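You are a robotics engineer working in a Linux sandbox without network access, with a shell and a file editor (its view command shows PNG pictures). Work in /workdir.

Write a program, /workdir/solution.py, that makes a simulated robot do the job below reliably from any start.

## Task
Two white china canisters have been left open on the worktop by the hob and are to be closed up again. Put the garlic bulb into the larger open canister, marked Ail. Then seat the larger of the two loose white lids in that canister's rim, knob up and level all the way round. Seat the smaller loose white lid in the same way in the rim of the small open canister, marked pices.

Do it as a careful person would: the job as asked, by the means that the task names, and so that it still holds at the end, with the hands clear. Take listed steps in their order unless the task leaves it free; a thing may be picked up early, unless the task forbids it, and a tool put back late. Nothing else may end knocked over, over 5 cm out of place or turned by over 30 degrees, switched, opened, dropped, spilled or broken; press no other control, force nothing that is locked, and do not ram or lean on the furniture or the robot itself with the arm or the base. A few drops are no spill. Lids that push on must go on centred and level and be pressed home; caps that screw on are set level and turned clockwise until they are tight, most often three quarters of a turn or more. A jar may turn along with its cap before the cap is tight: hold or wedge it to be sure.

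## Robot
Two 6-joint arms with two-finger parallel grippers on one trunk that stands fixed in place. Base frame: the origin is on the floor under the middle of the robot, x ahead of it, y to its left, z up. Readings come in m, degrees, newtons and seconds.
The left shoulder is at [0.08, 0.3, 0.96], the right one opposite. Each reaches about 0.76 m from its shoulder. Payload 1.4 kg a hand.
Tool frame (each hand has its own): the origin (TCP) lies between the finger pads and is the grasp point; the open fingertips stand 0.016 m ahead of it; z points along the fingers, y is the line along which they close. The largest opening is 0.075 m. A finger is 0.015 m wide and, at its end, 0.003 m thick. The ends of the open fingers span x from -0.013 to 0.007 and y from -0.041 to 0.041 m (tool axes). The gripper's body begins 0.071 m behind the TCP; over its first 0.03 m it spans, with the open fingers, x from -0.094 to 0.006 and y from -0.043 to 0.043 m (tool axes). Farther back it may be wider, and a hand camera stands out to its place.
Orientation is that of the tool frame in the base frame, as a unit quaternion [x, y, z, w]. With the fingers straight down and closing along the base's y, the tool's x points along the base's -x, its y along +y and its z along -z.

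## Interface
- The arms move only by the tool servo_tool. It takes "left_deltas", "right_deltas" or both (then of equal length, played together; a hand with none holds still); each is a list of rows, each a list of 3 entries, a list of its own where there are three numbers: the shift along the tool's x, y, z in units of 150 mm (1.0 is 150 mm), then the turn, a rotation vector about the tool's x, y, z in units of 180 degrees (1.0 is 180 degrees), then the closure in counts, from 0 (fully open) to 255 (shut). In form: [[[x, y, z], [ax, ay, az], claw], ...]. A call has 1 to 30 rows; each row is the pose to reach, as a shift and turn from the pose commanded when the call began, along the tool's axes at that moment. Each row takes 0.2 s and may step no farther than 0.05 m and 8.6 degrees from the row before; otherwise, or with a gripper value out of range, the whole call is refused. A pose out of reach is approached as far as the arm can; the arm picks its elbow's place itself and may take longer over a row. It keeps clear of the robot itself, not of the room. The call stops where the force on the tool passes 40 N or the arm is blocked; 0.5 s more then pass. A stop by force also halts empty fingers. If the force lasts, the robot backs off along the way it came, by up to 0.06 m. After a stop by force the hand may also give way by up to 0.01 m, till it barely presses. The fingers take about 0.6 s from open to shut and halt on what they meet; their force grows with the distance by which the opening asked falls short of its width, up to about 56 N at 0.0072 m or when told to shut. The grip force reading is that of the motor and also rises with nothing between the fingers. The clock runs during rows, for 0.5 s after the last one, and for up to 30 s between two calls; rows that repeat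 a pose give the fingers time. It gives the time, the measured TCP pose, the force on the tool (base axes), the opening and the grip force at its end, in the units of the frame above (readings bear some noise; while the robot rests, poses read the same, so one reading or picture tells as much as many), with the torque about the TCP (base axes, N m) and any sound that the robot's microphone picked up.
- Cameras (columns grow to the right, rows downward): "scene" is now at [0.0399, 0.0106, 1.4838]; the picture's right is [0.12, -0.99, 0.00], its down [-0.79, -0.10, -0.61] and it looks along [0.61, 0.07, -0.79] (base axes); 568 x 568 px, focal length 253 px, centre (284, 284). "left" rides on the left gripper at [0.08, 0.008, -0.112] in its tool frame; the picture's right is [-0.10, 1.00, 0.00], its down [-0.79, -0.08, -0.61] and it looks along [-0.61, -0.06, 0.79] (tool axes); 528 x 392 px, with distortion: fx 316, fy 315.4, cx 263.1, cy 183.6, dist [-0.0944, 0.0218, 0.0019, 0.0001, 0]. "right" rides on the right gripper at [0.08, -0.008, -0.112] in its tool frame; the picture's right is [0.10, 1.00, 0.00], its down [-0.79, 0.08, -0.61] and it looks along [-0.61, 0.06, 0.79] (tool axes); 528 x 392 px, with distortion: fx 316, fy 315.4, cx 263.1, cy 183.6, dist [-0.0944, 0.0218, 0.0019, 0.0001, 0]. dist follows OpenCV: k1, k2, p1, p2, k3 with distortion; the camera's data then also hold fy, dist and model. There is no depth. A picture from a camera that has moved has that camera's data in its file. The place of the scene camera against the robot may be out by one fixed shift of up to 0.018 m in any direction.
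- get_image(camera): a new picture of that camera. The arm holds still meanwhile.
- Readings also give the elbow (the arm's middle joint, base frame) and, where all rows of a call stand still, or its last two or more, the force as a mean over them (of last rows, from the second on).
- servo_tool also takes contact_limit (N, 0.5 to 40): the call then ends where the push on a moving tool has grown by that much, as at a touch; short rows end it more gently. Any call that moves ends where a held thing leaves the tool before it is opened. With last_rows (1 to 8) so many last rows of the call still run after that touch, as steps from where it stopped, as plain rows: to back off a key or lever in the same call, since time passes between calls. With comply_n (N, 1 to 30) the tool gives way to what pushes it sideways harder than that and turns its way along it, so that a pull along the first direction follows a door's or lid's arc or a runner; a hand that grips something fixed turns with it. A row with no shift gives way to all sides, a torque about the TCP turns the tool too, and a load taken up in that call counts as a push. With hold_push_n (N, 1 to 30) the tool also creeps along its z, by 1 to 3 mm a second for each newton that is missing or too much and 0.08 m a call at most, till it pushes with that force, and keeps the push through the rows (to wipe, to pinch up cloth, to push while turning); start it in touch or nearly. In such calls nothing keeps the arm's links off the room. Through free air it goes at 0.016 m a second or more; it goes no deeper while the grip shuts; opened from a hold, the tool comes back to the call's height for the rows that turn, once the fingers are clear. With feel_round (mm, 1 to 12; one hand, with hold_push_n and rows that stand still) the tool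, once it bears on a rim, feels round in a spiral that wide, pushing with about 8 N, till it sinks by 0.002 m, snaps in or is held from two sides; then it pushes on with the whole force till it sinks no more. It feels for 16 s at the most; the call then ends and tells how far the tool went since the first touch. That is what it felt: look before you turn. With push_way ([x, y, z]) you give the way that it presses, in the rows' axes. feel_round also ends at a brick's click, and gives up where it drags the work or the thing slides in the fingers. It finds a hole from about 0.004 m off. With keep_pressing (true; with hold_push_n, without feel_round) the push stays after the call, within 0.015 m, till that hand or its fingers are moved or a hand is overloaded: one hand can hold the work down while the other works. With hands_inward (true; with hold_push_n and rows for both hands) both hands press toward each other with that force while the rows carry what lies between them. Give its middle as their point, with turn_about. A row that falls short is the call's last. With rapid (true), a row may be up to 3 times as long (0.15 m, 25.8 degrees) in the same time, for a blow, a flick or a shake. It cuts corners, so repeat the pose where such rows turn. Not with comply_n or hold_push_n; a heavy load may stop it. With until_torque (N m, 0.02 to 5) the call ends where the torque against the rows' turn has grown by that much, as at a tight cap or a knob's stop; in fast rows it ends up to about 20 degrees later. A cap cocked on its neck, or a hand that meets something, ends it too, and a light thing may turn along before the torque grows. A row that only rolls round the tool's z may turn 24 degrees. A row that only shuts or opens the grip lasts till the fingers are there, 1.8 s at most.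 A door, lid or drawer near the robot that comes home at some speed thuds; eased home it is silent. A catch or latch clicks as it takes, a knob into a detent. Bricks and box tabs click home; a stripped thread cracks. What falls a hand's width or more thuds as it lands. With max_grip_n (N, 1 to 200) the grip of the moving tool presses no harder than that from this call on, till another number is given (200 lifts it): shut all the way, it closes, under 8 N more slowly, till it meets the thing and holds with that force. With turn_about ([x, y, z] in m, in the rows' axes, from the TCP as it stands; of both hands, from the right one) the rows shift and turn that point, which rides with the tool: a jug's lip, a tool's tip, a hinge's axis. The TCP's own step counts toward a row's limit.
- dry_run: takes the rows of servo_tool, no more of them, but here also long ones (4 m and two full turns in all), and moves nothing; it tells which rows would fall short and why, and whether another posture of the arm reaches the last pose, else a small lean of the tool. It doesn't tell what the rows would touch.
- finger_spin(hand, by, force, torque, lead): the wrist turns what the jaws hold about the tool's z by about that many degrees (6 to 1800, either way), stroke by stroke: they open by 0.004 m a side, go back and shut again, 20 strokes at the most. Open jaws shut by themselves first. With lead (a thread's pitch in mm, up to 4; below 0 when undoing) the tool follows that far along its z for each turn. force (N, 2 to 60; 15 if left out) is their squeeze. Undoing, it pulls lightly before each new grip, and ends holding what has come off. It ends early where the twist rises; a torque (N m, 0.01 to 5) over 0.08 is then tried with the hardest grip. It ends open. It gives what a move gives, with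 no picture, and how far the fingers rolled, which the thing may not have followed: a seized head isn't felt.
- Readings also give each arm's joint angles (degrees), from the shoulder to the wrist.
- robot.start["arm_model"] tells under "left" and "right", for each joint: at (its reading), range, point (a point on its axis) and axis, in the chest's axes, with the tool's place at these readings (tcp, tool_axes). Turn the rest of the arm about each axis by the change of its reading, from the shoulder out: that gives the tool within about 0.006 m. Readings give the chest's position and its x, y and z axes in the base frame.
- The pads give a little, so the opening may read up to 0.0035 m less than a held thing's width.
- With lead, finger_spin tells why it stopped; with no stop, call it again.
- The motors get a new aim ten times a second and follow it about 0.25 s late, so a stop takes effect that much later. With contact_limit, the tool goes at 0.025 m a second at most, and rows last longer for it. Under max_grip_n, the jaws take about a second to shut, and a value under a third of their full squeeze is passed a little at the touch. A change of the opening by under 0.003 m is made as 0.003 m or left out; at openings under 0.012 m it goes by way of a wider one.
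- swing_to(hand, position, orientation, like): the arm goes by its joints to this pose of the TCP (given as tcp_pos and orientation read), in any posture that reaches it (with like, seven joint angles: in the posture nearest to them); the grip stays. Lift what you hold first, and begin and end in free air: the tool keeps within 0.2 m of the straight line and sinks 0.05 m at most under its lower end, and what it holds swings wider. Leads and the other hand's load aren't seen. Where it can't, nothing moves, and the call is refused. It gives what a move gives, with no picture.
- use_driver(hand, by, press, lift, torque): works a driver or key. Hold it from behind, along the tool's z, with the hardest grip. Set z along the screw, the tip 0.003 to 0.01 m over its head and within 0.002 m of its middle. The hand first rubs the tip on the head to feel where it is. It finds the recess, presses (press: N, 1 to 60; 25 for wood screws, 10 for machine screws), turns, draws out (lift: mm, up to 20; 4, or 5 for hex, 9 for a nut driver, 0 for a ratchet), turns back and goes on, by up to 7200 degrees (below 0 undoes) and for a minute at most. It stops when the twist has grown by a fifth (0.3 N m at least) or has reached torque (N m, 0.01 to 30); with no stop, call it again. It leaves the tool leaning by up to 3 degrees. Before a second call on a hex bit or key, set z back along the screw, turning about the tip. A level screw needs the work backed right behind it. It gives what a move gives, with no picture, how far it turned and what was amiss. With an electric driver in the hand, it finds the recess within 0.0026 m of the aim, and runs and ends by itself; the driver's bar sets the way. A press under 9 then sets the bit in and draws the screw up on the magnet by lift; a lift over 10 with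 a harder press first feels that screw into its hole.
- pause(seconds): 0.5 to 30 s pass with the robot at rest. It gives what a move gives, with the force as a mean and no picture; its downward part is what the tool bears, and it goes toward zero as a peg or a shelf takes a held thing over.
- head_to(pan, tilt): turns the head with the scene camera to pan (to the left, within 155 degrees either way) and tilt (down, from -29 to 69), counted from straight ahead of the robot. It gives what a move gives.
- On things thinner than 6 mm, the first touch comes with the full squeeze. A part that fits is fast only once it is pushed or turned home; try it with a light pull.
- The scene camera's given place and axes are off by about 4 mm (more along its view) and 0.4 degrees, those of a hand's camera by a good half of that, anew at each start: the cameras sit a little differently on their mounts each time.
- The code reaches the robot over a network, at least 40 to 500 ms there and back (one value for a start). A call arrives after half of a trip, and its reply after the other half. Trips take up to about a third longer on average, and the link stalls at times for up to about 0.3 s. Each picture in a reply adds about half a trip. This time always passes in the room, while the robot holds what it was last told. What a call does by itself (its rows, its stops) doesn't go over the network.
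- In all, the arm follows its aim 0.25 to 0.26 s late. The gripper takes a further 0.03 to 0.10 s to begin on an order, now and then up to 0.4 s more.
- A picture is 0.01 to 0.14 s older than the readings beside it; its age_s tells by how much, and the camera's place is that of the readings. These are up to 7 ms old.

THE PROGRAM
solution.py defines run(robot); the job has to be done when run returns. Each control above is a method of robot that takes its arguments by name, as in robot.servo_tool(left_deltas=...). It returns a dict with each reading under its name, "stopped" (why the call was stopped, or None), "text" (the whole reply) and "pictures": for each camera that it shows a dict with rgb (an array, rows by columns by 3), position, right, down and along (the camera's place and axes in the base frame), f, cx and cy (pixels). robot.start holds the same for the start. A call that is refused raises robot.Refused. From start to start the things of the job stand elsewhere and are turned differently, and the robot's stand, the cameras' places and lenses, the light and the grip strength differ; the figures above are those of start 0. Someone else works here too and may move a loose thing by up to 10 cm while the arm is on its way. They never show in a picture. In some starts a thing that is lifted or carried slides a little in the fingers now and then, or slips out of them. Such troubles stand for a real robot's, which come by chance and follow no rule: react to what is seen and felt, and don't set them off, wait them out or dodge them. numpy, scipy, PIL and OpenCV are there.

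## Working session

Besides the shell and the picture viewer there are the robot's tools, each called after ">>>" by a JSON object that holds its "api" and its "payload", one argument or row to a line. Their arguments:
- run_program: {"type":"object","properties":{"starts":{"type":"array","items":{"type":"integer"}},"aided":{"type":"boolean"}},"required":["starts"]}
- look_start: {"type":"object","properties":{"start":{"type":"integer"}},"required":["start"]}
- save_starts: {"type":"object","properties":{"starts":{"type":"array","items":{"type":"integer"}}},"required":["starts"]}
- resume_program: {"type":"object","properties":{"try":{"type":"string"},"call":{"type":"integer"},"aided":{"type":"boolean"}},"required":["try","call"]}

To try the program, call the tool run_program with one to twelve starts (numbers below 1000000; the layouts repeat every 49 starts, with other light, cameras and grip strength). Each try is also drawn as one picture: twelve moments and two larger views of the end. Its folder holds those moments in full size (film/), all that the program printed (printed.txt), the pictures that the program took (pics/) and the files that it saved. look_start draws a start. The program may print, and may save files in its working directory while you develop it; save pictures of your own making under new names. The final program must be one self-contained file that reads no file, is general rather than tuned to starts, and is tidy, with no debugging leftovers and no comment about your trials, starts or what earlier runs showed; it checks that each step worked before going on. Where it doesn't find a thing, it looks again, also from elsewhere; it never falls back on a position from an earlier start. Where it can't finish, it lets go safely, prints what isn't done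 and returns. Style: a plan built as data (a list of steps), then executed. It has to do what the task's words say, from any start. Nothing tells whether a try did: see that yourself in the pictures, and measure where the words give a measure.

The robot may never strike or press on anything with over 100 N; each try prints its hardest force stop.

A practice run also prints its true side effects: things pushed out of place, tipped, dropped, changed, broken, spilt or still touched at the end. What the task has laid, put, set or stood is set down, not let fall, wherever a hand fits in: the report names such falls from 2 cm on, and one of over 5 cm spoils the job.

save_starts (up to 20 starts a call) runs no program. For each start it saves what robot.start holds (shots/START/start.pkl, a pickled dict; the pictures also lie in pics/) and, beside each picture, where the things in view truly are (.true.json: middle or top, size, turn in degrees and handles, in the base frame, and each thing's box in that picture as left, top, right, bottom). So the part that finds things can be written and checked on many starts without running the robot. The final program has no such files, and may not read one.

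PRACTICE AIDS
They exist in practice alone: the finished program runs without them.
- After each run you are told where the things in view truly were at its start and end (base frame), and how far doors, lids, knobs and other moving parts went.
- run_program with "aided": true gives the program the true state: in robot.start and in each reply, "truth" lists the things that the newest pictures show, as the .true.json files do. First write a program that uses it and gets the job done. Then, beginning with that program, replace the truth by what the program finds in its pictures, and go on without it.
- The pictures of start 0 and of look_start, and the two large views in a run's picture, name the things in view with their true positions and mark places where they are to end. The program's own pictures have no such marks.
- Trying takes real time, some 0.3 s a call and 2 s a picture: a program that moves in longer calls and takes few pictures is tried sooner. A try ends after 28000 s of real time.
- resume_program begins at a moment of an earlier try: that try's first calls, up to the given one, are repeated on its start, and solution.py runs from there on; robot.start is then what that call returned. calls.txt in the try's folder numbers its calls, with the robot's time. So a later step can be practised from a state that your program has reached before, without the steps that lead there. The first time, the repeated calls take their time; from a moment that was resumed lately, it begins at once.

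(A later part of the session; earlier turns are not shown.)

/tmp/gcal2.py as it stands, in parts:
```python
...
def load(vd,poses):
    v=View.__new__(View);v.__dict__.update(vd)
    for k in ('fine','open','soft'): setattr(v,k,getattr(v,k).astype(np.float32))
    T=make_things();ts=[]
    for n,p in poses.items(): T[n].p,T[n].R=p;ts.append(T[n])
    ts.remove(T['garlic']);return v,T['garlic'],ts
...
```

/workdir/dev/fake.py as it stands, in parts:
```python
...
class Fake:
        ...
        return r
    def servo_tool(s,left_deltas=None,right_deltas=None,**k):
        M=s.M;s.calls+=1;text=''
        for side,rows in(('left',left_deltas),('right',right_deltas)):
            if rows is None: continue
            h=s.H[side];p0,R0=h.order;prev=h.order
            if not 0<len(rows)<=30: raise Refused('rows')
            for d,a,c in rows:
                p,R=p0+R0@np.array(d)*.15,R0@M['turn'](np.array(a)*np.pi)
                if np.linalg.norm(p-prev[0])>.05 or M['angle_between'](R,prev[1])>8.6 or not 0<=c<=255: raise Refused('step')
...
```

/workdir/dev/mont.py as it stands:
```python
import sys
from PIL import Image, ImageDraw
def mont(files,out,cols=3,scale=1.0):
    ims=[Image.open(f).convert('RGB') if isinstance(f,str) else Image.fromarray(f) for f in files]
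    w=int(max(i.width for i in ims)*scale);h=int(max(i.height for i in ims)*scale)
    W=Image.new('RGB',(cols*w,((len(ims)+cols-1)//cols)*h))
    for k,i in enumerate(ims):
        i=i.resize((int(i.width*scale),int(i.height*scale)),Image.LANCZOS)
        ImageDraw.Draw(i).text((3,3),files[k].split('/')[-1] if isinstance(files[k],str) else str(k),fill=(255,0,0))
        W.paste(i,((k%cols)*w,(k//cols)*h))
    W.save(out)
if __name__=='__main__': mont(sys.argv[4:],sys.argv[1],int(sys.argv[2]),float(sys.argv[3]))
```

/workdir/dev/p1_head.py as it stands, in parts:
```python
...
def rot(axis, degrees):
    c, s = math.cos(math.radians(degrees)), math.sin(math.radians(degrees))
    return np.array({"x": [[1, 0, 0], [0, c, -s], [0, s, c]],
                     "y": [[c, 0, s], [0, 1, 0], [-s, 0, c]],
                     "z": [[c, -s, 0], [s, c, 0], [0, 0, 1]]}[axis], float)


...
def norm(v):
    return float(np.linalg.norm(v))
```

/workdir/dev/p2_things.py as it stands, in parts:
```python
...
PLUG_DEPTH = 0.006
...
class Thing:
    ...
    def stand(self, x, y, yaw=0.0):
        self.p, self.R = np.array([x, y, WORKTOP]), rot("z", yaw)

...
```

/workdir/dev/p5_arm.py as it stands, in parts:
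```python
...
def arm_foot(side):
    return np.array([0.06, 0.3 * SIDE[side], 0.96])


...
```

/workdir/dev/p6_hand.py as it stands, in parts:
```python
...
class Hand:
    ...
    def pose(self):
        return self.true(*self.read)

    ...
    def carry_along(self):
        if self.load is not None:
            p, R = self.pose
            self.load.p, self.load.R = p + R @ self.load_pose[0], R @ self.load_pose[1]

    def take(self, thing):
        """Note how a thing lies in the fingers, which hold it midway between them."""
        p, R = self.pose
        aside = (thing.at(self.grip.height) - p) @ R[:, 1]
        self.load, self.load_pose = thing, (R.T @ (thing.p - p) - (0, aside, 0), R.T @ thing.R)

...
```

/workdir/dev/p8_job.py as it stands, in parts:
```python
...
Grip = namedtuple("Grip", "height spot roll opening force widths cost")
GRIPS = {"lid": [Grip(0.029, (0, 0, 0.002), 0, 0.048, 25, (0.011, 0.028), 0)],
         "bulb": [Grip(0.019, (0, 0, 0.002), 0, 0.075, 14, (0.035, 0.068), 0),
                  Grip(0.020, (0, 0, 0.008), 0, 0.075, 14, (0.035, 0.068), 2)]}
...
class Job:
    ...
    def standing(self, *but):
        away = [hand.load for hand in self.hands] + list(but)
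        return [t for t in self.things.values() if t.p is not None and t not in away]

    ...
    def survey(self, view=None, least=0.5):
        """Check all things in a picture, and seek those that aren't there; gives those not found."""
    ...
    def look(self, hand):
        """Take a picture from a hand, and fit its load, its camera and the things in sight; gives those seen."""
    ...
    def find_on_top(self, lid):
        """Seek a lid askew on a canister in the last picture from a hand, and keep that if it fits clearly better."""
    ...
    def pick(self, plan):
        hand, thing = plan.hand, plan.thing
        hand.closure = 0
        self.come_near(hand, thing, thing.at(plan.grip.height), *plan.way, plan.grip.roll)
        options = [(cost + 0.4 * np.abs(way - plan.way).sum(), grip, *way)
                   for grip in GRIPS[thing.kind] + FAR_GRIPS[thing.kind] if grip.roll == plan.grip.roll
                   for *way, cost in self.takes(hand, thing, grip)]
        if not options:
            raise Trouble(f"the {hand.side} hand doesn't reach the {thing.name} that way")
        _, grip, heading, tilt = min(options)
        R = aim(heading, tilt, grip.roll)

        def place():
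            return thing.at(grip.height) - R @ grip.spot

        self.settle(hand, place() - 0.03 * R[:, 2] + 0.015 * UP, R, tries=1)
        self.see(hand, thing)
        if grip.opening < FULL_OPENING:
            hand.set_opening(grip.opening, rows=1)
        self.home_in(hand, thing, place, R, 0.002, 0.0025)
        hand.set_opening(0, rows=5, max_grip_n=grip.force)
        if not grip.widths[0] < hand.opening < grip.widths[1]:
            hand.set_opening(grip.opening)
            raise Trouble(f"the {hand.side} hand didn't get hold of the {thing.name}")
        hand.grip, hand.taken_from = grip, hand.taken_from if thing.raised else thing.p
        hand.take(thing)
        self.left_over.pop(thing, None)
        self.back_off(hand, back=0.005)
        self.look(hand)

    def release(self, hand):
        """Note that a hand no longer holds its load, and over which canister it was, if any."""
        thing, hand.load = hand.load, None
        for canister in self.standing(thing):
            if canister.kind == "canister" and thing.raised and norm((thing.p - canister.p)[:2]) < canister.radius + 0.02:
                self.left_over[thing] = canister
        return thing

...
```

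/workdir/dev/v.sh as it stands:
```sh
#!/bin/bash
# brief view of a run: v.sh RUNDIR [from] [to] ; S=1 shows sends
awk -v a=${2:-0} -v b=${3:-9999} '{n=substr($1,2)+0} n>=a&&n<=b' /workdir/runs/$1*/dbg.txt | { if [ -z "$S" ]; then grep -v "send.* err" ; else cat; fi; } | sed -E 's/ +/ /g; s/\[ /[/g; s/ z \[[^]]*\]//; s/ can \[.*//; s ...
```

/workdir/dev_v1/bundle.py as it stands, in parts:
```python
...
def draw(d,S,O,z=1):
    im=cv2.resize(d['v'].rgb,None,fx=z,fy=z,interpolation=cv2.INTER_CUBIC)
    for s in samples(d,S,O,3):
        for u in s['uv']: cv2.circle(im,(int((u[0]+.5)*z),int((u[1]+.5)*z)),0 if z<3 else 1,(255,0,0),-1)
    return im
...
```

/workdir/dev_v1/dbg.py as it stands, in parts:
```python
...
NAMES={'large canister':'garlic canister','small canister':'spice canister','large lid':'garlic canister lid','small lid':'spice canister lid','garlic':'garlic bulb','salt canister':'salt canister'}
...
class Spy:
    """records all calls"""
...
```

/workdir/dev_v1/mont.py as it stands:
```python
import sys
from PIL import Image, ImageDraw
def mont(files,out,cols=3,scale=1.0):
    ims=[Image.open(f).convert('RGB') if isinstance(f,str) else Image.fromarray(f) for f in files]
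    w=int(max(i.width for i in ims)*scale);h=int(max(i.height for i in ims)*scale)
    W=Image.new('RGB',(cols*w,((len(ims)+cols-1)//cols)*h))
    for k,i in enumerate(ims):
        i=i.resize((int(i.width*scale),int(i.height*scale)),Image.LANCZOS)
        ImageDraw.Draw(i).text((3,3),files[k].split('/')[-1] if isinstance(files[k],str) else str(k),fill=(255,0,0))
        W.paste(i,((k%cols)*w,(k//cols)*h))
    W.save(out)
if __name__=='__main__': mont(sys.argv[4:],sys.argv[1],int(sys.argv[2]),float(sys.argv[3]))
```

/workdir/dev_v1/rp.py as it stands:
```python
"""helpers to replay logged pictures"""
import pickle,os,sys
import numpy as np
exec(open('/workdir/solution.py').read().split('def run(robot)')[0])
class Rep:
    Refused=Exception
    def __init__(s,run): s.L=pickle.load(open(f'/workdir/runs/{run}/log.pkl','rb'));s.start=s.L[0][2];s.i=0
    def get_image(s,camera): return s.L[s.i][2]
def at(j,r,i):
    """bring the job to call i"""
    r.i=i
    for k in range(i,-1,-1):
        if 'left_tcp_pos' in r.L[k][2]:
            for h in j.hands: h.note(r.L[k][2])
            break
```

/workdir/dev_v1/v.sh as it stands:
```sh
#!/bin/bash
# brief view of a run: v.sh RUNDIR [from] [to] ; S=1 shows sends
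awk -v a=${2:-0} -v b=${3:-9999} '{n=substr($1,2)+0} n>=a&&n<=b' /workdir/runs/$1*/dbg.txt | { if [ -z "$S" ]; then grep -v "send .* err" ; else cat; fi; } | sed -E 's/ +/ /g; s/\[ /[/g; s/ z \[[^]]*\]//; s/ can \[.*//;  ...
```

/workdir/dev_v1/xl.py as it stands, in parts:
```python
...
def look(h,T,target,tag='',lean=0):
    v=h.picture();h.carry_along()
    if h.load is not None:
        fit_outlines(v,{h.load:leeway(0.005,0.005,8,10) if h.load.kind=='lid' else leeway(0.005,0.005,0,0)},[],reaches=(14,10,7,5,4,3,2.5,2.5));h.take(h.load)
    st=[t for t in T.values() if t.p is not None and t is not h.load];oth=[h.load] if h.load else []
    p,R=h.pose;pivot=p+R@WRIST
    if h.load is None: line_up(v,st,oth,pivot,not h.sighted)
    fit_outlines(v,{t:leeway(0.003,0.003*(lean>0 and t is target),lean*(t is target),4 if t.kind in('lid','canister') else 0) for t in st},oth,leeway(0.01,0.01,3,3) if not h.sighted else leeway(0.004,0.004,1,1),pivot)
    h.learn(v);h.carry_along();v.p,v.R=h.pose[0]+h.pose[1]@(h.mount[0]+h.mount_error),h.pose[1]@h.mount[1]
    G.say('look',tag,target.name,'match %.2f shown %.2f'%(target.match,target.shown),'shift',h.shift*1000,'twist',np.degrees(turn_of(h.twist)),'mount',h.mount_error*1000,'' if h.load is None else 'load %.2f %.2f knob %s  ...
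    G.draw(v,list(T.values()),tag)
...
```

```bash
cd /workdir; python3 /tmp/fin.py 028 029 030; dev/v.sh 030_start73 80 110
```

```text
028_start12 large s20 held lean  0.3 est  -1.2  0.7 true  -2.6  1.6 |  -3.1 -0.6;  -1.7  0.3; TRUE  -2.2  0.2
028_start12 small s53 held lean  0.5 est   1.0  1.0 true  -0.1  1.0 |   0.7  0.1;   1.5  0.1; TRUE   0.0  0.0
028_start20 large s12 held lean 13.1 est  -3.9  0.6 true  -4.9  1.1 |   0.2 -0.2;  -0.7 -0.4; TRUE  -1.3  0.5
028_start20 small s37 held lean  0.2 est   0.1 -1.5 true  -0.7 -1.2 |   0.3 -1.2;   0.8 -1.2; TRUE  -0.7 -1.2
028_start21 large s 8 held lean 11.6 est  -1.4  1.2 true  -2.2 -0.0 |  -0.2  0.1;  -0.1  0.6; TRUE  -0.9  0.4
028_start21 small s24 held lean  0.6 est  -0.9  0.3 true  -0.9 -0.4 |   0.3  0.0;  -0.1  0.1; TRUE   0.0  0.0
028_start22 large s19 held lean  0.9 est  -0.9 -0.6 true  -2.2 -0.5 |   0.8 -1.0;   0.8 -0.5; TRUE  -0.2 -1.0
028_start22 small s18 held lean  0.4 est   0.5 -0.0 true   0.0  0.0 |   0.9  0.6;   1.8  0.5; TRUE   1.0  0.3
028_start23 large s18 held lean  2.7 est   0.0  0.7 true  -0.9  0.3 |  -2.5  1.0;  -3.7  1.2; TRUE  -2.8  1.0
028_start23 small s16 held lean  0.4 est  -0.8 -0.6 true  -1.7 -1.4 |  -0.4  0.0;  -0.0  0.2; TRUE  -1.9 -0.5
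028_start25 large s13 held lean  2.0 est   0.4 -1.8 true  -1.2 -2.7 |  -2.9 -2.4;  -4.7 -2.8; TRUE  -1.2 -2.7
028_start25 large s30 held lean  1.2 est  -0.5 -0.1 true  -3.0 -1.9 |  -2.9 -1.0;  -3.2 -1.2; TRUE  -2.1 -2.3
028_start25 small s17 held lean  1.4 est   0.1 -0.8 true   1.2 -0.8 |  -0.6  0.2;  -0.6  0.1; TRUE  -2.0 -0.4
028_start26 large s41 held lean  0.4 est  -1.9 -0.3 true  -3.2  0.2 |  -0.6 -0.1;  -1.5 -0.6; TRUE  -0.9  0.4
028_start26 small s13 held lean  1.5 est  -1.6  0.5 true  -1.3  0.5 |   0.5  1.7;  -0.3  2.2; TRUE   0.5  1.3
028_start28 large s31 held lean  1.1 est  -1.3  0.1 true  -4.1  0.0 |   2.4 -0.7;   0.1 -0.9; TRUE  -1.2 -0.7
028_start28 small s21 held lean  8.0 est  -0.5  0.2 true  -1.3  0.6 |  -1.3 -0.8;  -1.5 -0.3; TRUE  -0.9 -0.4
028_start29 large s 9 held lean  0.7 est  -0.3 -0.8 true  -1.2 -0.7 |   1.7 -0.2;   2.8 -0.1; TRUE   1.0 -0.3
028_start29 small s23 held lean  0.3 est   0.2 -1.4 true  -0.4 -2.2 |   0.2 -0.8;  -0.4 -0.8; TRUE   0.3 -1.0
028_start30 large s18 held lean  0.4 est  -1.7 -1.5 true  -2.5 -1.4 |  -0.8 -0.9;  -1.4 -1.0; TRUE  -0.3 -1.0
028_start30 small s42 held lean  0.3 est   0.3  1.6 true  -0.7  1.9 |  -0.5  1.3;  -0.3  1.1; TRUE   0.6  1.3
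028_start31 large s17 held lean 11.3 est  -2.2  1.8 true  -3.6  2.0 |   0.0  1.6;  -0.8  1.8; TRUE  -0.7  1.2
028_start31 small s16 held lean  6.0 est  -0.8  0.4 true  -2.4  1.4 |  -1.8  0.3;  -2.1  0.5; TRUE  -2.4  1.4
029_start32 large s19 held lean  0.1 est   0.0 -1.3 true  -0.4 -2.0 |  -0.8  1.1;  -1.9  1.5; TRUE  -2.0  0.4
029_start32 small s19 held lean 17.8 est  -4.6 -0.9 true  -2.2 -0.0 |  -0.2  1.0;   1.6  2.0; TRUE   4.5  2.3
029_start33 large s47 held lean  0.2 est  -1.4  1.4 true  -1.6  1.6 |  -1.6  1.0;  -1.8  1.4; TRUE  -0.6  1.3
029_start33 small s24 held lean  3.5 est  -0.1  1.1 true  -1.8  1.4 |  -0.3  0.9;  -1.0  1.0; TRUE  -2.7  0.9
029_start35 large s18 held lean  0.5 est  -2.1 -0.1 true  -2.7 -1.0 |  -1.2 -1.6;  -2.4 -1.6; TRUE   1.8 -0.8
029_start35 small s22 held lean  0.3 est   0.0 -0.2 true  -2.0 -0.4 |   0.7  0.4;   0.1  0.3; TRUE  -2.2  0.6
029_start36 large s18 held lean  0.7 est  -0.1 -2.0 true  -1.6 -2.7 |   0.1 -2.6;  -1.0 -2.7; TRUE  -0.6 -2.9
029_start36 small s19 held lean  0.6 est  -0.8 -0.7 true  -1.0 -0.3 |   1.0 -0.6;   1.1 -0.7; TRUE  -1.0 -0.3
029_start37 large s27 held lean  0.6 est  -1.7  0.9 true  -2.2 -0.3 |  -1.1  0.6;  -1.3  0.8; TRUE   0.0  0.0
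029_start37 small s39 held lean  0.2 est  -0.8 -0.0 true  -1.8 -0.8 |   2.2  0.9;   1.5  1.0; TRUE  -0.4  0.9
029_start38 large s33 held lean  0.3 est  -1.4 -0.1 true  -2.2 -0.1 |  -0.8 -0.3;  -1.5 -0.1; TRUE   0.0  0.0
029_start38 small s32 held lean  0.6 est  -0.6  0.2 true  -1.2  0.7 |  -0.9  0.7;  -1.3  0.7; TRUE  -2.5  1.4
029_start40 large s108 held lean  0.0 est  -0.2 -0.1 true  -1.0  0.0 |  -1.3 -0.2;  -1.4 -0.2; TRUE  -1.0  0.0
029_start40 small s20 held lean  0.7 est  -1.3 -0.8 true  -2.5 -1.3 |   2.8  0.1;   3.3  0.3; TRUE   1.3  0.7
029_start41 large s24 held lean  1.0 est   1.2  0.7 true   0.4  0.9 |  -0.7  0.8;  -1.6  0.9; TRUE  -0.9  0.4
029_start41 small s28 held lean  0.2 est   0.7 -0.5 true  -0.8 -1.2 |   1.4 -0.2;   1.9 -0.5; TRUE   0.2 -1.0
029_start42 large s10 held lean 16.2 est  -4.6 -1.1 true  -3.5 -0.9 |   0.4 -0.5;   1.2  1.7; TRUE   0.7  1.9
029_start42 small s10 held lean  1.3 est  -1.4  0.1 true  -1.3  0.6 |  -0.1  0.3;  -0.2  0.6; TRUE   0.9  0.3
029_start43 large s39 held lean  0.0 est  -0.4  0.4 true  -1.0  0.3 |   0.1  0.2;   0.0  0.4; TRUE  -1.0  0.3
029_start43 small s16 held lean  3.1 est  -1.2  0.7 true  -1.3  0.7 |   0.4  0.8;   0.3  0.9; TRUE   0.0  0.0
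029_start44 large s 5 held lean  0.3 est   0.1 -0.3 true  -1.2 -0.7 |   3.4  0.0;   1.9  0.3; TRUE   0.7 -1.2
029_start44 small s14 held lean  0.7 est   0.9 -1.9 true  -0.6 -2.2 |   0.7 -1.6;   0.2 -1.4; TRUE   0.4 -2.0
029_start45 large s41 held lean  0.9 est  -1.0 -0.8 true  -2.2 -0.3 |  -0.4 -0.1;  -1.6 -0.3; TRUE  -0.9  0.3
029_start45 small s28 held lean  0.7 est  -0.3 -0.6 true  -1.0 -0.3 |   2.5  0.2;   3.0  0.4; TRUE   1.0  0.3
030_start11 large s32 held lean  0.4 est   0.7 -2.0 true  -0.5 -0.9 |  -0.6 -1.4;  -0.6 -0.6; TRUE  -1.4 -0.4
030_start11 small s20 held lean  0.8 est  -1.0 -0.3 true  -1.9 -0.6 |  -0.3  0.5;  -0.3  0.5; TRUE  -1.2  0.7
030_start42 large s 9 held lean 17.0 est  -4.1 -0.4 true  -3.2  0.1 |  -1.1 -2.1;   1.5 -0.0; TRUE   0.0  0.0
030_start42 small s 9 held lean  0.7 est   0.2  0.2 true  -0.3  0.9 |   0.2 -0.6;   0.6 -0.2; TRUE   0.0  0.0
030_start47 large s32 held lean  0.9 est  -1.0  0.3 true  -1.9  0.7 |  -0.8  1.3;  -0.1  1.4; TRUE  -0.6  1.3
030_start47 small s22 held lean  0.4 est  -1.6 -0.5 true  -1.9 -0.5 |   0.8  0.0;   1.6 -0.1; TRUE   1.2 -0.7
030_start48 large s21 held lean  9.5 est  -1.8 -1.2 true  -1.3 -0.6 |   0.1 -0.6;   0.4 -0.4; TRUE   0.0  0.0
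030_start48 small s37 held lean  0.3 est   0.6 -0.3 true  -2.2  0.2 |  -1.8  0.9;  -1.3  0.3; TRUE  -3.5  0.8
030_start51 large s47 held lean  0.3 est  -0.3  2.0 true  -1.0  2.7 |  -0.6  1.1;   0.2  0.6; TRUE  -1.4  1.7
030_start51 small s67 held lean  0.2 est  -0.8  1.1 true  -2.9  2.1 |  -0.7  1.2;   0.7  0.5; TRUE  -1.3  0.6
030_start54 large s 9 held lean 20.6 est  -5.2 -1.5 true  -5.1 -1.7 |  -0.7 -1.0;  -0.1 -1.4; TRUE  -1.1 -1.9
030_start54 small s13 held lean 13.8 est  -1.7 -2.0 true  -3.6 -2.7 |  -2.8 -0.9;  -2.4 -0.9; TRUE  -0.5 -0.9
030_start57 large s14 held lean  0.1 est  -0.5 -0.8 true  -0.2 -1.0 |  -0.3 -0.3;  -0.3  0.1; TRUE   0.0  0.0
030_start57 small s23 held lean 21.9 est  -6.3  0.2 true  -8.0  0.9 |  -2.7  1.2;  -2.9 -0.7; TRUE  -5.4 -0.2
030_start64 large s95 held lean  0.1 est  -0.7 -1.7 true  -1.6 -1.5 |   1.1 -0.8;   1.7 -0.8; TRUE   0.9 -0.3
030_start64 small s21 held lean  3.9 est  -1.0  0.8 true  -3.6  1.7 |  -1.7  2.7;  -0.6  2.4; TRUE  -0.9  2.7
030_start73 large s10 held lean 18.9 est  -3.9  0.5 true   2.9  2.2 |   0.0  1.0;   2.8  2.3; TRUE   7.3  2.7
030_start73 small s 7 held lean 11.9 est  -4.4  0.3 true  -6.3  0.1 |  -5.6  2.2;  -4.6  3.8; TRUE  -3.1  3.2
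030_start73 small s26 held lean  0.6 est   0.1  0.3 true  -3.2  0.1 |  -1.6 -0.4;  -1.5  0.4; TRUE  -5.1 -0.5
030_start76 large s14 held lean  0.5 est   0.6 -0.6 true  -0.3 -1.0 |   0.5 -0.2;  -0.5 -0.4; TRUE   0.0  0.0
030_start76 small s 5 held lean 24.4 est  -4.4  2.8 true  -5.2  3.2 |   1.4  4.2;   0.4  2.8; TRUE  -0.7  3.5
030_start83 large s24 held lean  0.1 est  -0.1  1.2 true  -0.8  1.2 |  -1.0 -1.5;  -1.3 -1.4; TRUE  -2.4 -1.6
030_start83 small s36 held lean  0.8 est   1.7  0.0 true   0.0  0.0 |   0.1  0.6;   1.0  0.2; TRUE  -1.8  0.9
030_start88 large s19 held lean 23.4 est  -7.3 -0.9 true  -7.6 -0.3 |  -5.5 -1.7;  -6.9 -1.4; TRUE  -7.0 -1.6
030_start88 large s22 held lean  0.1 est   1.9 -0.4 true   0.9 -0.4 |   0.1  0.1;   1.1  0.0; TRUE   0.0  0.0
030_start88 small s21 held lean  9.4 est  -1.9 -0.9 true  -2.6 -1.8 |  -1.4 -2.4;  -2.6 -2.4; TRUE  -2.3 -2.8
[81 240s] look right sc:0.92/0.64 ll:0.93/0.94 sl:0.91/0.67 shift [13. -4.9 -0.3] tilt 56 s107 
[84 244s] look right sc:0.84/0.51 ll:0.83/0.83 sl:0.83/0.19 shift [12.1 -5.8 -0.8] tilt 56 s104 
[86 246s] look right sc:0.83/0.52 ll:0.85/0.83 sl:0.89/0.19 shift [11.8 -5.6 -0.9] tilt 56 s104 
[89 253s] look right sc:0.90/0.52 shift [12.1 -4.7 -1.8] tilt 56 s92 LOAD 0.85 0.80 grip [0.1 -0. 1.8] lean 0.8 yaw 15 TRUE [0.489, 0.031, 0.955] yaw -166 tilt 1
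[89 253s] PUT [9.3 74. ] tilt now 56
[91 258s] look right lc:0.81/0.38 sc:0.90/0.80 sc:0.94/0.24 shift [14.9 -7.8 1.9] tilt 57 s45 LOAD 0.91 0.80 grip [0.4 0. 1.1] lean 0.9 yaw -48 TRUE [0.583, -0.101, 1.078] yaw 131 tilt 1
[91 258s] PUT [10. 74.] tilt now 57
[94 268s] look right lc:0.81/0.06 sc:0.96/0.31 shift [11. -7.7 -1.1] tilt 74 s5 LOAD 0.86 0.80 grip [0.1 -0. 1.8] lean 17.8 yaw -49 TRUE [0.718, -0.071, 1.068] yaw 129 tilt 18
[94 268s] REL est [-6.7 1.9 46.2] lean 17.8 dyaw 0 TRUE [-2. 6. 45.5] lean 18 dyaw -2
[94 268s] PUT [10.5 74. ] tilt now 74
[97 274s] look right lc:0.67/0.09 sc:0.88/0.06 sc:0.95/0.30 shift [10.7 -7.9 -2. ] tilt 75 s10 LOAD 0.86 0.80 grip [0.2 0. 1.8] lean 18.9 yaw -49 TRUE [0.722, -0.074, 1.058] yaw 129 tilt 19
[97 274s] REL est [-3.9 -0.8 35.2] lean 18.9 dyaw 0 TRUE [2. 3. 35.5] lean 19 dyaw -2
[104 290s] look right sc:0.95/0.12 ll:0.87/0.44 sc:0.96/0.29 shift [11.3 -9. -1.9] tilt 74 s42 
[104 290s] REL est [-0.3 1. 0.2] lean 0.8 dyaw 1 TRUE [6. 5. -0.5] lean 0 dyaw 0
[106 293s] look right lc:0.88/0.22 sc:0.85/1.00 ll:0.92/0.38 sc:0.95/0.48 shift [13.3 -8.7 -2.5] tilt 56 s42 
[106 293s] REL est [1.9 3.1 -0. ] lean 1.5 dyaw -0 TRUE [6. 5. -0.5] lean 0 dyaw 0
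[108 299s] survey lc(734,-76,41)0.81 sc(745,94,37)0.88 sl(562,166,12)0.99 sc(895,-99,-0)0.50
[108 299s] PLAN small lid cost 7.8 left grip 2/0 way [-38.9 56. ] off bearing -24 off axis 39 None
[110 304s] look left lc:0.78/0.57 sc:0.58/0.50 sl:0.93/1.00 sc:0.75/0.47 shift [26.2 -6.3 -9.5] tilt 48 s156 
```

```bash
cd /workdir; ls runs/030_start73 | head -80 | tr '\n' ' '; python3 dev/mont.py /tmp/m.png 2 0.75 runs/030_start73/d091_right.jpg runs/030_start73/d094_right.jpg runs/030_start73/d097_right.jpg runs/030_start73/d106_right.jpg; cat /tmp/rl.py
```

```text
calls.txt d005_left.jpg d008_right.jpg d011_left.jpg d013_left.jpg d015_left.jpg d018_left.jpg d020_left.jpg d022_left.jpg d024_left.jpg d031_left.jpg d033_left.jpg d035_left.jpg d036_left.jpg d037_left.jpg d038_left.jpg d046_left.jpg d048_left.jpg d050_left.jpg d057_left.jpg d059_left.jpg d062_left.jpg d066_left.jpg d068_left.jpg d069_left.jpg d079_right.jpg d081_right.jpg d084_right.jpg d086_right.jpg d089_right.jpg d091_right.jpg d094_right.jpg d097_right.jpg d104_right.jpg d106_right.jpg d110_left.jpg d112_left.jpg d115_left.jpg d117_left.jpg d120_left.jpg d122_left.jpg d124_left.jpg d127_left.jpg d130_left.jpg d133_left.jpg d136_left.jpg d144_left.jpg d146_left.jpg d152_left.jpg d154_left.jpg d157_left.jpg d159_left.jpg d162_left.jpg d164_left.jpg d166_left.jpg d169_left.jpg d175_left.jpg d177_left.jpg dbg.txt film film.png log.pkl pics printed.txt solution.py exec(open('/workdir/dev/rp.py').read())
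import time;exec(open('/workdir/dev/dbg.py').read());exec(open('/workdir/dev/hooks.py').read().split('_run=run')[0])
run,upto=sys.argv[1],int(sys.argv[2]);force=float(sys.argv[3]) if len(sys.argv)>3 else 0
os.makedirs('/tmp/rl',exist_ok=True);os.chdir('/tmp/rl');os.system('rm -f d*.jpg')
r=Rep(run);spy(r);j=Job(r)
if force:
    old=Hand.doubt.fget;Hand.doubt=property(lambda s:max(force,old(s)))
G.out=sys.stdout
for i,(n,k,rep) in enumerate(r.L[:upto+1]):
    G.log=r.L[:i+1];G.see(rep)
    if n=='get_image':
        at(j,r,i)
        if k['camera']=='scene': j.survey()
        else:
            h=j.hands[k['camera']=='right'];t=time.time();j.look(h);g=j.things['garlic'];p,R=h.pose
            print('     garlic',g.p*1000,'in tool',1000*R.T@(g.at(.022)-p),'tcp z %.1f'%(p[2]*1000-900),'%.1fs'%(time.time()-t))
```

View /tmp/m.png

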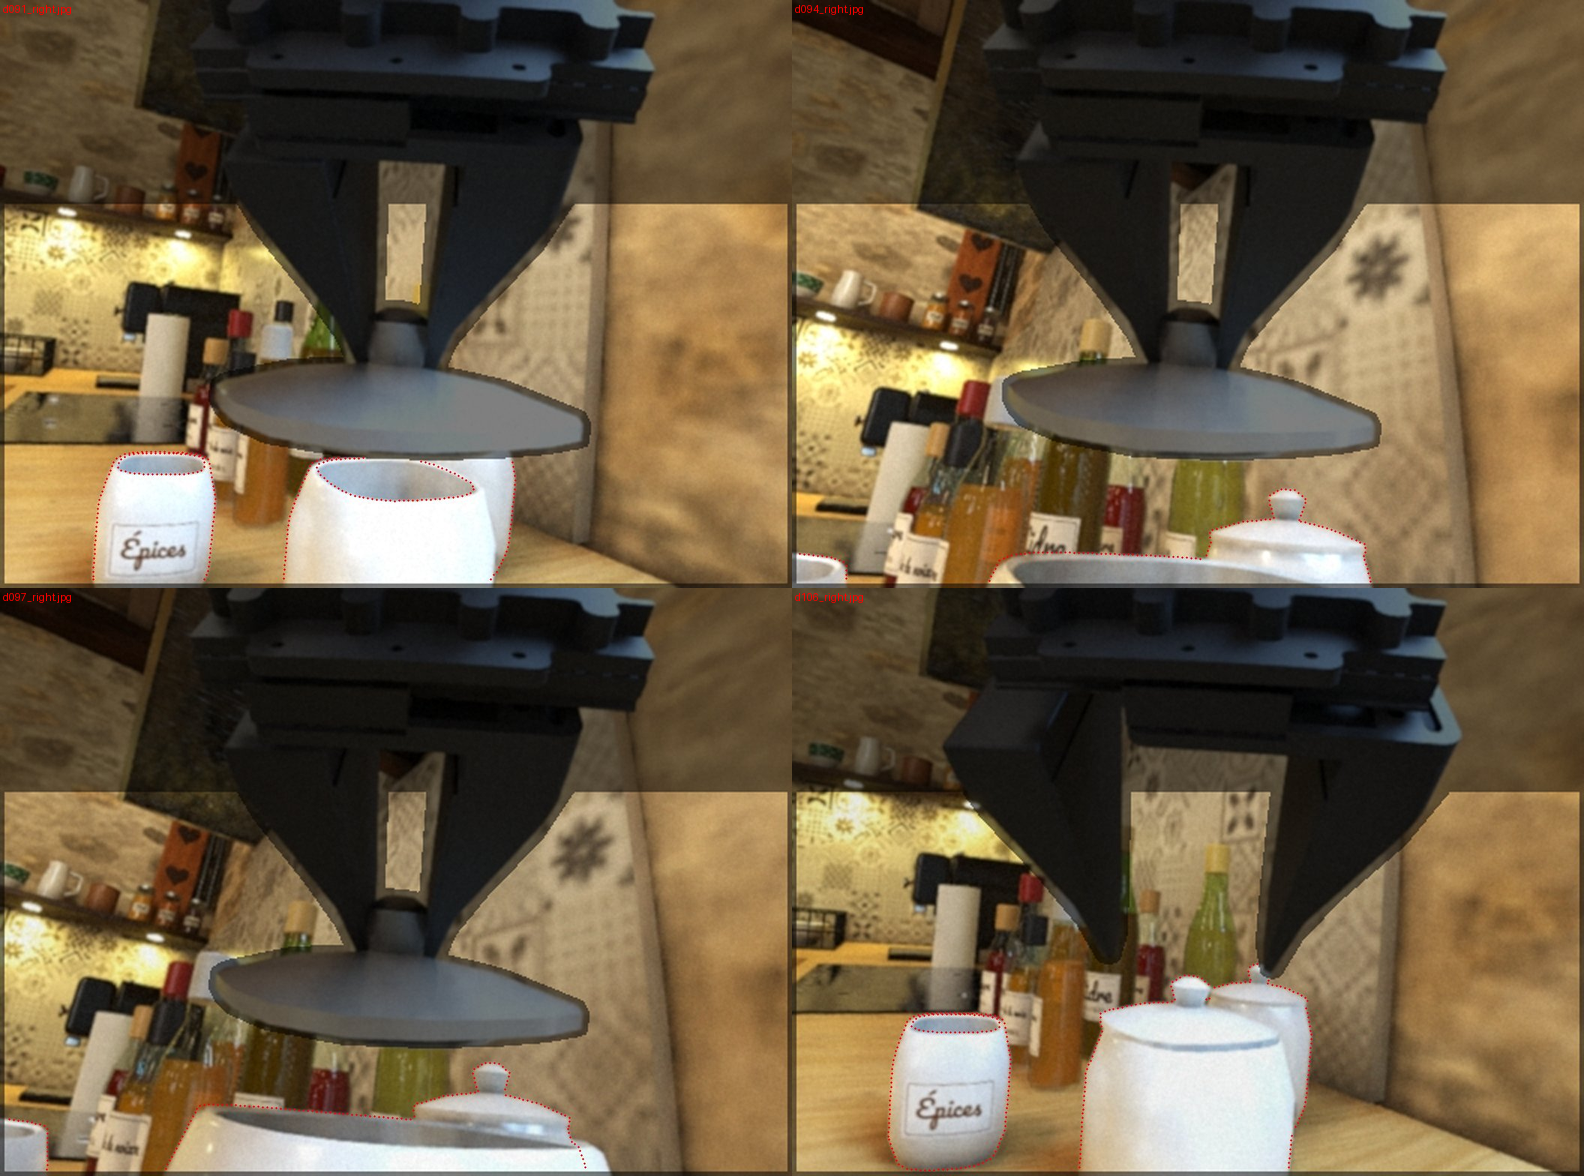

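```bash
cd /workdir; cat dev/rp.py; cat /tmp/cal.py | head -50; du -sh runs; df -h /workdir | tail -1
```

```text
"""helpers to replay logged pictures"""
import pickle,os,sys
import numpy as np
exec(open('/workdir/solution.py').read().split('def run(robot)')[0])
class Rep:
    Refused=Exception
    def __init__(s,run): s.L=pickle.load(open(f'/workdir/runs/{run}/log.pkl','rb'));s.start=s.L[0][2];s.i=0
    def get_image(s,camera): return s.L[s.i][2]
def at(j,r,i):
    """bring the job to call i"""
    r.i=i
    for k in range(i,-1,-1):
        if 'left_tcp_pos' in r.L[k][2]:
            for h in j.hands: h.note(r.L[k][2])
            break
exec(open('/workdir/dev/rp.py').read())
exec(open('/workdir/dev/dbg.py').read())
import glob,copy
D=[]
for d in sorted(glob.glob('/workdir/runs/02[67]_*')):
    run=d.split('/')[-1]
    if run.endswith(('46','12')): continue
    r=Rep(run);j=Job(r);T={}
    for i,(n,k,rep) in enumerate(r.L):
        for x in rep.get('truth',[]): T[x['name']]=x
        if n!='get_image' or k['camera']=='scene': continue
        at(j,r,i);h=j.hands[k['camera']=='right']
        v=h.picture()
        for a,b in (('large lid','large canister'),('small lid','small canister')):
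            now={x['name'] for x in rep['truth']}
            if NAMES[a] not in now or NAMES[b] not in now: continue
            x,y=T[NAMES[a]],T[NAMES[b]]
            if norm(np.array(x['centre'][:2])-y['centre'][:2])>.012 or norm(h.read[0]-x['centre'])>.13 or x['tilt']>1 or x['centre'][2]>y['foot_top_z'][1]+.035: continue
            for nm,t in j.things.items():
                t.p=None
                if NAMES[nm] in T and nm!='garlic':
                    z=T[NAMES[nm]];t.stand(*z['centre'][:2],z['yaw']);t.p[2]=z['centre'][2]-z['size'][2]/2
                    if z['centre'][2]<.93 and t.kind=='lid': t.p[2]=.9
                    elif t.kind=='lid' and abs(t.p[2]-(1.004 if nm[0]=='l' else .982))<.0011: t.p[2]=1.004 if nm[0]=='l' else .982
            ts=j.standing();cam=leeway(.015,.015,3,3),h.pose[0]+h.pose[1]@WRIST,v.p,v.R
            free={t:leeway(.0003,0,0,.3) for t in ts}
            fit_best(v,camera_starts(v,ts,1.6),free,(),cam)
            if j.things[a].match<.7 or j.things[b].match<.6: continue
            v.rgb=v.soft=v.pale=v.wood=None;v.fine=v.fine.astype(np.float16);v.open=v.open.astype(np.uint8)
            D.append((run,i,a,b,h.opening<.03,v.__dict__,{t.name:(t.p,t.R) for t in ts},h.pose[0]+h.pose[1]@WRIST,np.array(x['centre'])-y['centre']))
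print(len(D));pickle.dump(D,open('/tmp/cal.pkl','wb'))
3.7G	runs
/dev/vda        252G  6.1G   76G   8% /
```

```bash
mkdir -p /tmp/pl; cat > /tmp/pl_lib.py <<'E'
exec(open('/workdir/dev/rp.py').read())
exec(open('/workdir/dev/dbg.py').read())
import glob,copy,time
def advance(j,r,i,T):
    """apply log entry i; returns the hand if it looked"""
    n,k,rep=r.L[i]
    for x in rep.get('truth',[]): T[x['name']]=x
    at(j,r,i)
    if n=='servo_tool':
        h=j.hands['right_deltas' in k];cl=k[h.side+'_deltas'][-1][2]
        h.carry_along()
        if 'max_grip_n' in k and h.opening>.011:
            th=min([t for t in j.standing() if t.kind in('lid','bulb')],key=lambda t:norm(t.at(.025)-h.pose[0]))
            h.grip=GRIPS[th.kind][0];h.take(th);j.left_over.pop(th,None)
        elif h.load is not None and h.opening<.011: j.release(h).p=None
        elif h.load is not None and cl<250:
            th=j.release(h)
            if th in j.left_over:
                c=j.left_over[th]
                if th.kind=='bulb': th.p=None;j.stowed.append(th)
                else: th.p,th.R=c.at(c.height-PLUG_DEPTH),rot('z',th.yaw)
            else: th.stand(*th.p[:2],th.yaw)
        h.closure=cl
    elif n=='get_image':
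        if k['camera']=='scene': j.survey();return None
        h=j.hands[k['camera']=='right'];j.look(h)
        for t in j.standing():
            if t.kind=='lid' and t.raised and t.match<.85 and norm(t.p-h.pose[0])<.16: j.find_on_top(t)
        return h
def pack(j):
    d=dict(j.__dict__);d.pop('robot');d['head']=d['view']=None
    rb=[h.robot for h in j.hands]
    for h in j.hands: h.robot=None
    def st(o): return o
    things={n:dict(t.__dict__) for n,t in j.things.items()}
    hands=[{**h.__dict__,'load':h.load and h.load.name,'grip':h.grip and tuple(h.grip)} for h in j.hands]
    for h,x in zip(j.hands,rb): h.robot=x
    return copy.deepcopy((things,hands,[t.name for t in j.stowed]))
def unpack(j,s):
    things,hands,stowed=copy.deepcopy(s)
    for n,d in things.items():
        for a in ('p','R','yaw_doubt'): setattr(j.things[n],a,d[a])
    for h,d in zip(j.hands,hands):
        rb=h.robot;h.__dict__.update(d);h.robot=rb;h.load=d['load'] and j.things[d['load']];h.grip=d['grip'] and Grip(*d['grip'])
    j.stowed=[j.things[n] for n in stowed]
E
cat > /tmp/pl_make.py <<'E'
exec(open('/tmp/pl_lib.py').read())
for run in sys.argv[1:]:
    r=Rep(run);j=Job(r);T={};cur=None;out=[]
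    try:
        for i in range(1,len(r.L)):
            n,k,rep=r.L[i]
            if n=='get_image' and k['camera']=='scene' and cur:
                if cur['on']: out.append((cur['lid'],cur['state'],dict(cur['T']),[r.L[0]]+r.L[cur['i']:i]))
                cur=None
            advance(j,r,i,T)
            if 'max_grip_n' in k:
                h=j.hands['right_deltas' in k]
                if h.load is not None and h.load.kind=='lid': cur=dict(lid=h.load.name,state=pack(j),T=dict(T),i=i,on=False)
            if cur and j.things[cur['lid']] in j.left_over and j.things[cur['lid']].p is not None: cur['on']=True
        if cur and cur['on']: out.append((cur['lid'],cur['state'],cur['T'],[r.L[0]]+r.L[cur['i']:]))
    except Exception as e: print(run,'ERR',repr(e))
    for m,o in enumerate(out): pickle.dump(o,open('/tmp/pl/%s_%d.pkl'%(run,m),'wb'))
    print(run,len(out),flush=True)
E
cd /workdir/runs; L=$(ls -d 028_* 029_* 030_* | grep -v start46); echo $L | wc -w; (echo $L | OMP_NUM_THREADS=1 timeout 570 xargs -n 3 -P 2 python3 /tmp/pl_make.py) | tr '\n' ';'
```

```text
36
028_start22 2;028_start12 2;028_start23 2;028_start20 2;028_start21 2;028_start25 3;028_start26 2;028_start30 2;028_start28 2;028_start31 2;028_start32 0;028_start29 2;029_start32 2;029_start36 2;029_start33 2;029_start37 2;029_start35 2;029_start38 2;029_start40 2;029_start43 2;029_start41 2;029_start44 2;029_start42 2;029_start45 2;030_start116 2;030_start48 2;030_start42 2;030_start51 2;030_start47 2;030_start54 2;030_start57 2;030_start76 1;030_start64 2;030_start83 2;030_start73 3;030_start88 2;
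```

```bash
cat > /tmp/pl_eval.py <<'E'
exec(open('/tmp/pl_lib.py').read())
if os.environ.get('PATCH'): exec(open(os.environ['PATCH']).read())
from multiprocessing import Pool
def one(f):
    lidn,state,T,L=pickle.load(open(f,'rb'))
    r=Rep.__new__(Rep);r.L=L;r.start=L[0][2];r.i=0
    j=Job(r);unpack(j,state);at(j,r,1)
    lid=j.things[lidn];can=j.things[lidn.replace('lid','canister')]
    held=[];free=[]
    for i in range(2,len(L)):
        h=advance(j,r,i,T)
        if h and lid.p is not None and norm((lid.p-can.p)[:2])<.03:
            x,y=T[NAMES[lidn]],T[NAMES[can.name]]
            e=(lid.at(.0185)-can.at(can.height+.0125))-(np.array(x['centre'])-y['centre']-(0,0,can.height/2+.0125))
            a=(can.p-h.pose[0])[:2] if False else can.p[:2]-arm_foot(h.side)[:2];a/=norm(a)
            row=[1000*a@e[:2],1000*(a[0]*e[1]-a[1]*e[0]),1000*e[2],math.degrees(math.acos(-h.pose[1][2,2])),can.shown,can.match,lid.lean]
            (held if h.load is not None else free).append(row)
            if os.environ.get('DRAW'):
                s=Spy.__new__(Spy);s.log=[0]*(i+1);os.chdir('/tmp/rl');s.draw(j.view,list(j.things.values()),f.split('/')[-1][:-4])
    return f,held,free
fs=sorted(sum([glob.glob('/tmp/pl/*%s*'%a) for a in sys.argv[1:] or ['']],[]))
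with Pool(2) as p: R=[x for x in p.map(one,fs,1) if x[1] and x[2]]
H=np.array([x[1][-1] for x in R]);F=np.array([x[2][-1] for x in R])
for (f,_,_),h,c in zip(R,H,F):
    if os.environ.get('ALL') or max(np.hypot(*h[:2]),np.hypot(*c[:2]))>3: print(f[8:-4].ljust(15),'held %5.1f %5.1f %5.1f tilt %2.0f sh %.2f m %.2f'%tuple(h[:6]),'| check %5.1f %5.1f %5.1f tilt %2.0f sh %.2f m %.2f lean %.1f'%tuple(c))
for nm,A in (('held',H),('check',F)):
    for s,m in (('steep',H[:,3]<64),('flat',H[:,3]>=64)):
        if m.any(): print(nm,s,m.sum(),'mean',A[m,:3].mean(0),'sd',A[m,:3].std(0),'max',np.abs(A[m,:3]).max(0),'match %.2f'%A[m,5].mean())
E
cd /workdir; time OMP_NUM_THREADS=1 python3 /tmp/pl_eval.py
```

```text
028_start25_0   held   1.6   0.9  -0.4 tilt 58 sh 0.12 m 0.78 | check  -3.4  -0.1   0.8 tilt 55 sh 0.09 m 0.98 lean 0.5
029_start32_1   held  -2.3  -0.7  -0.9 tilt 73 sh 0.16 m 0.76 | check  -3.4  -0.3   0.6 tilt 55 sh 0.41 m 0.84 lean 0.5
029_start35_0   held   0.6   0.8   0.6 tilt 50 sh 0.18 m 0.83 | check  -4.1  -0.8   0.5 tilt 51 sh 0.10 m 0.95 lean 0.4
030_start73_0   held  -6.8  -1.8  -0.3 tilt 75 sh 0.09 m 0.67 | check  -4.2  -0.6   0.5 tilt 56 sh 0.22 m 0.87 lean 1.6
030_start73_2   held   2.3   0.2  -0.7 tilt 70 sh 0.26 m 0.91 | check   3.2   0.6  -0.2 tilt 56 sh 0.27 m 0.90 lean 0.3
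held steep 55 mean [ 0.9 -0.  -0. ] sd [0.7 0.6 0.5] max [2.7 1.8 1.2] match 0.84
held flat 16 mean [ 0.1 -0.1 -0.5] sd [2.2 0.7 0.5] max [6.8 1.8 1.1] match 0.82
check steep 55 mean [0.4 0.  0.1] sd [1.4 0.5 0.5] max [4.1 1.5 1.3] match 0.92
check flat 16 mean [-0.1 -0.   0.1] sd [1.9 0.5 0.4] max [4.2 1.  1. ] match 0.91
real	2m1.544s
user	3m55.227s
sys	0m2.289s
```

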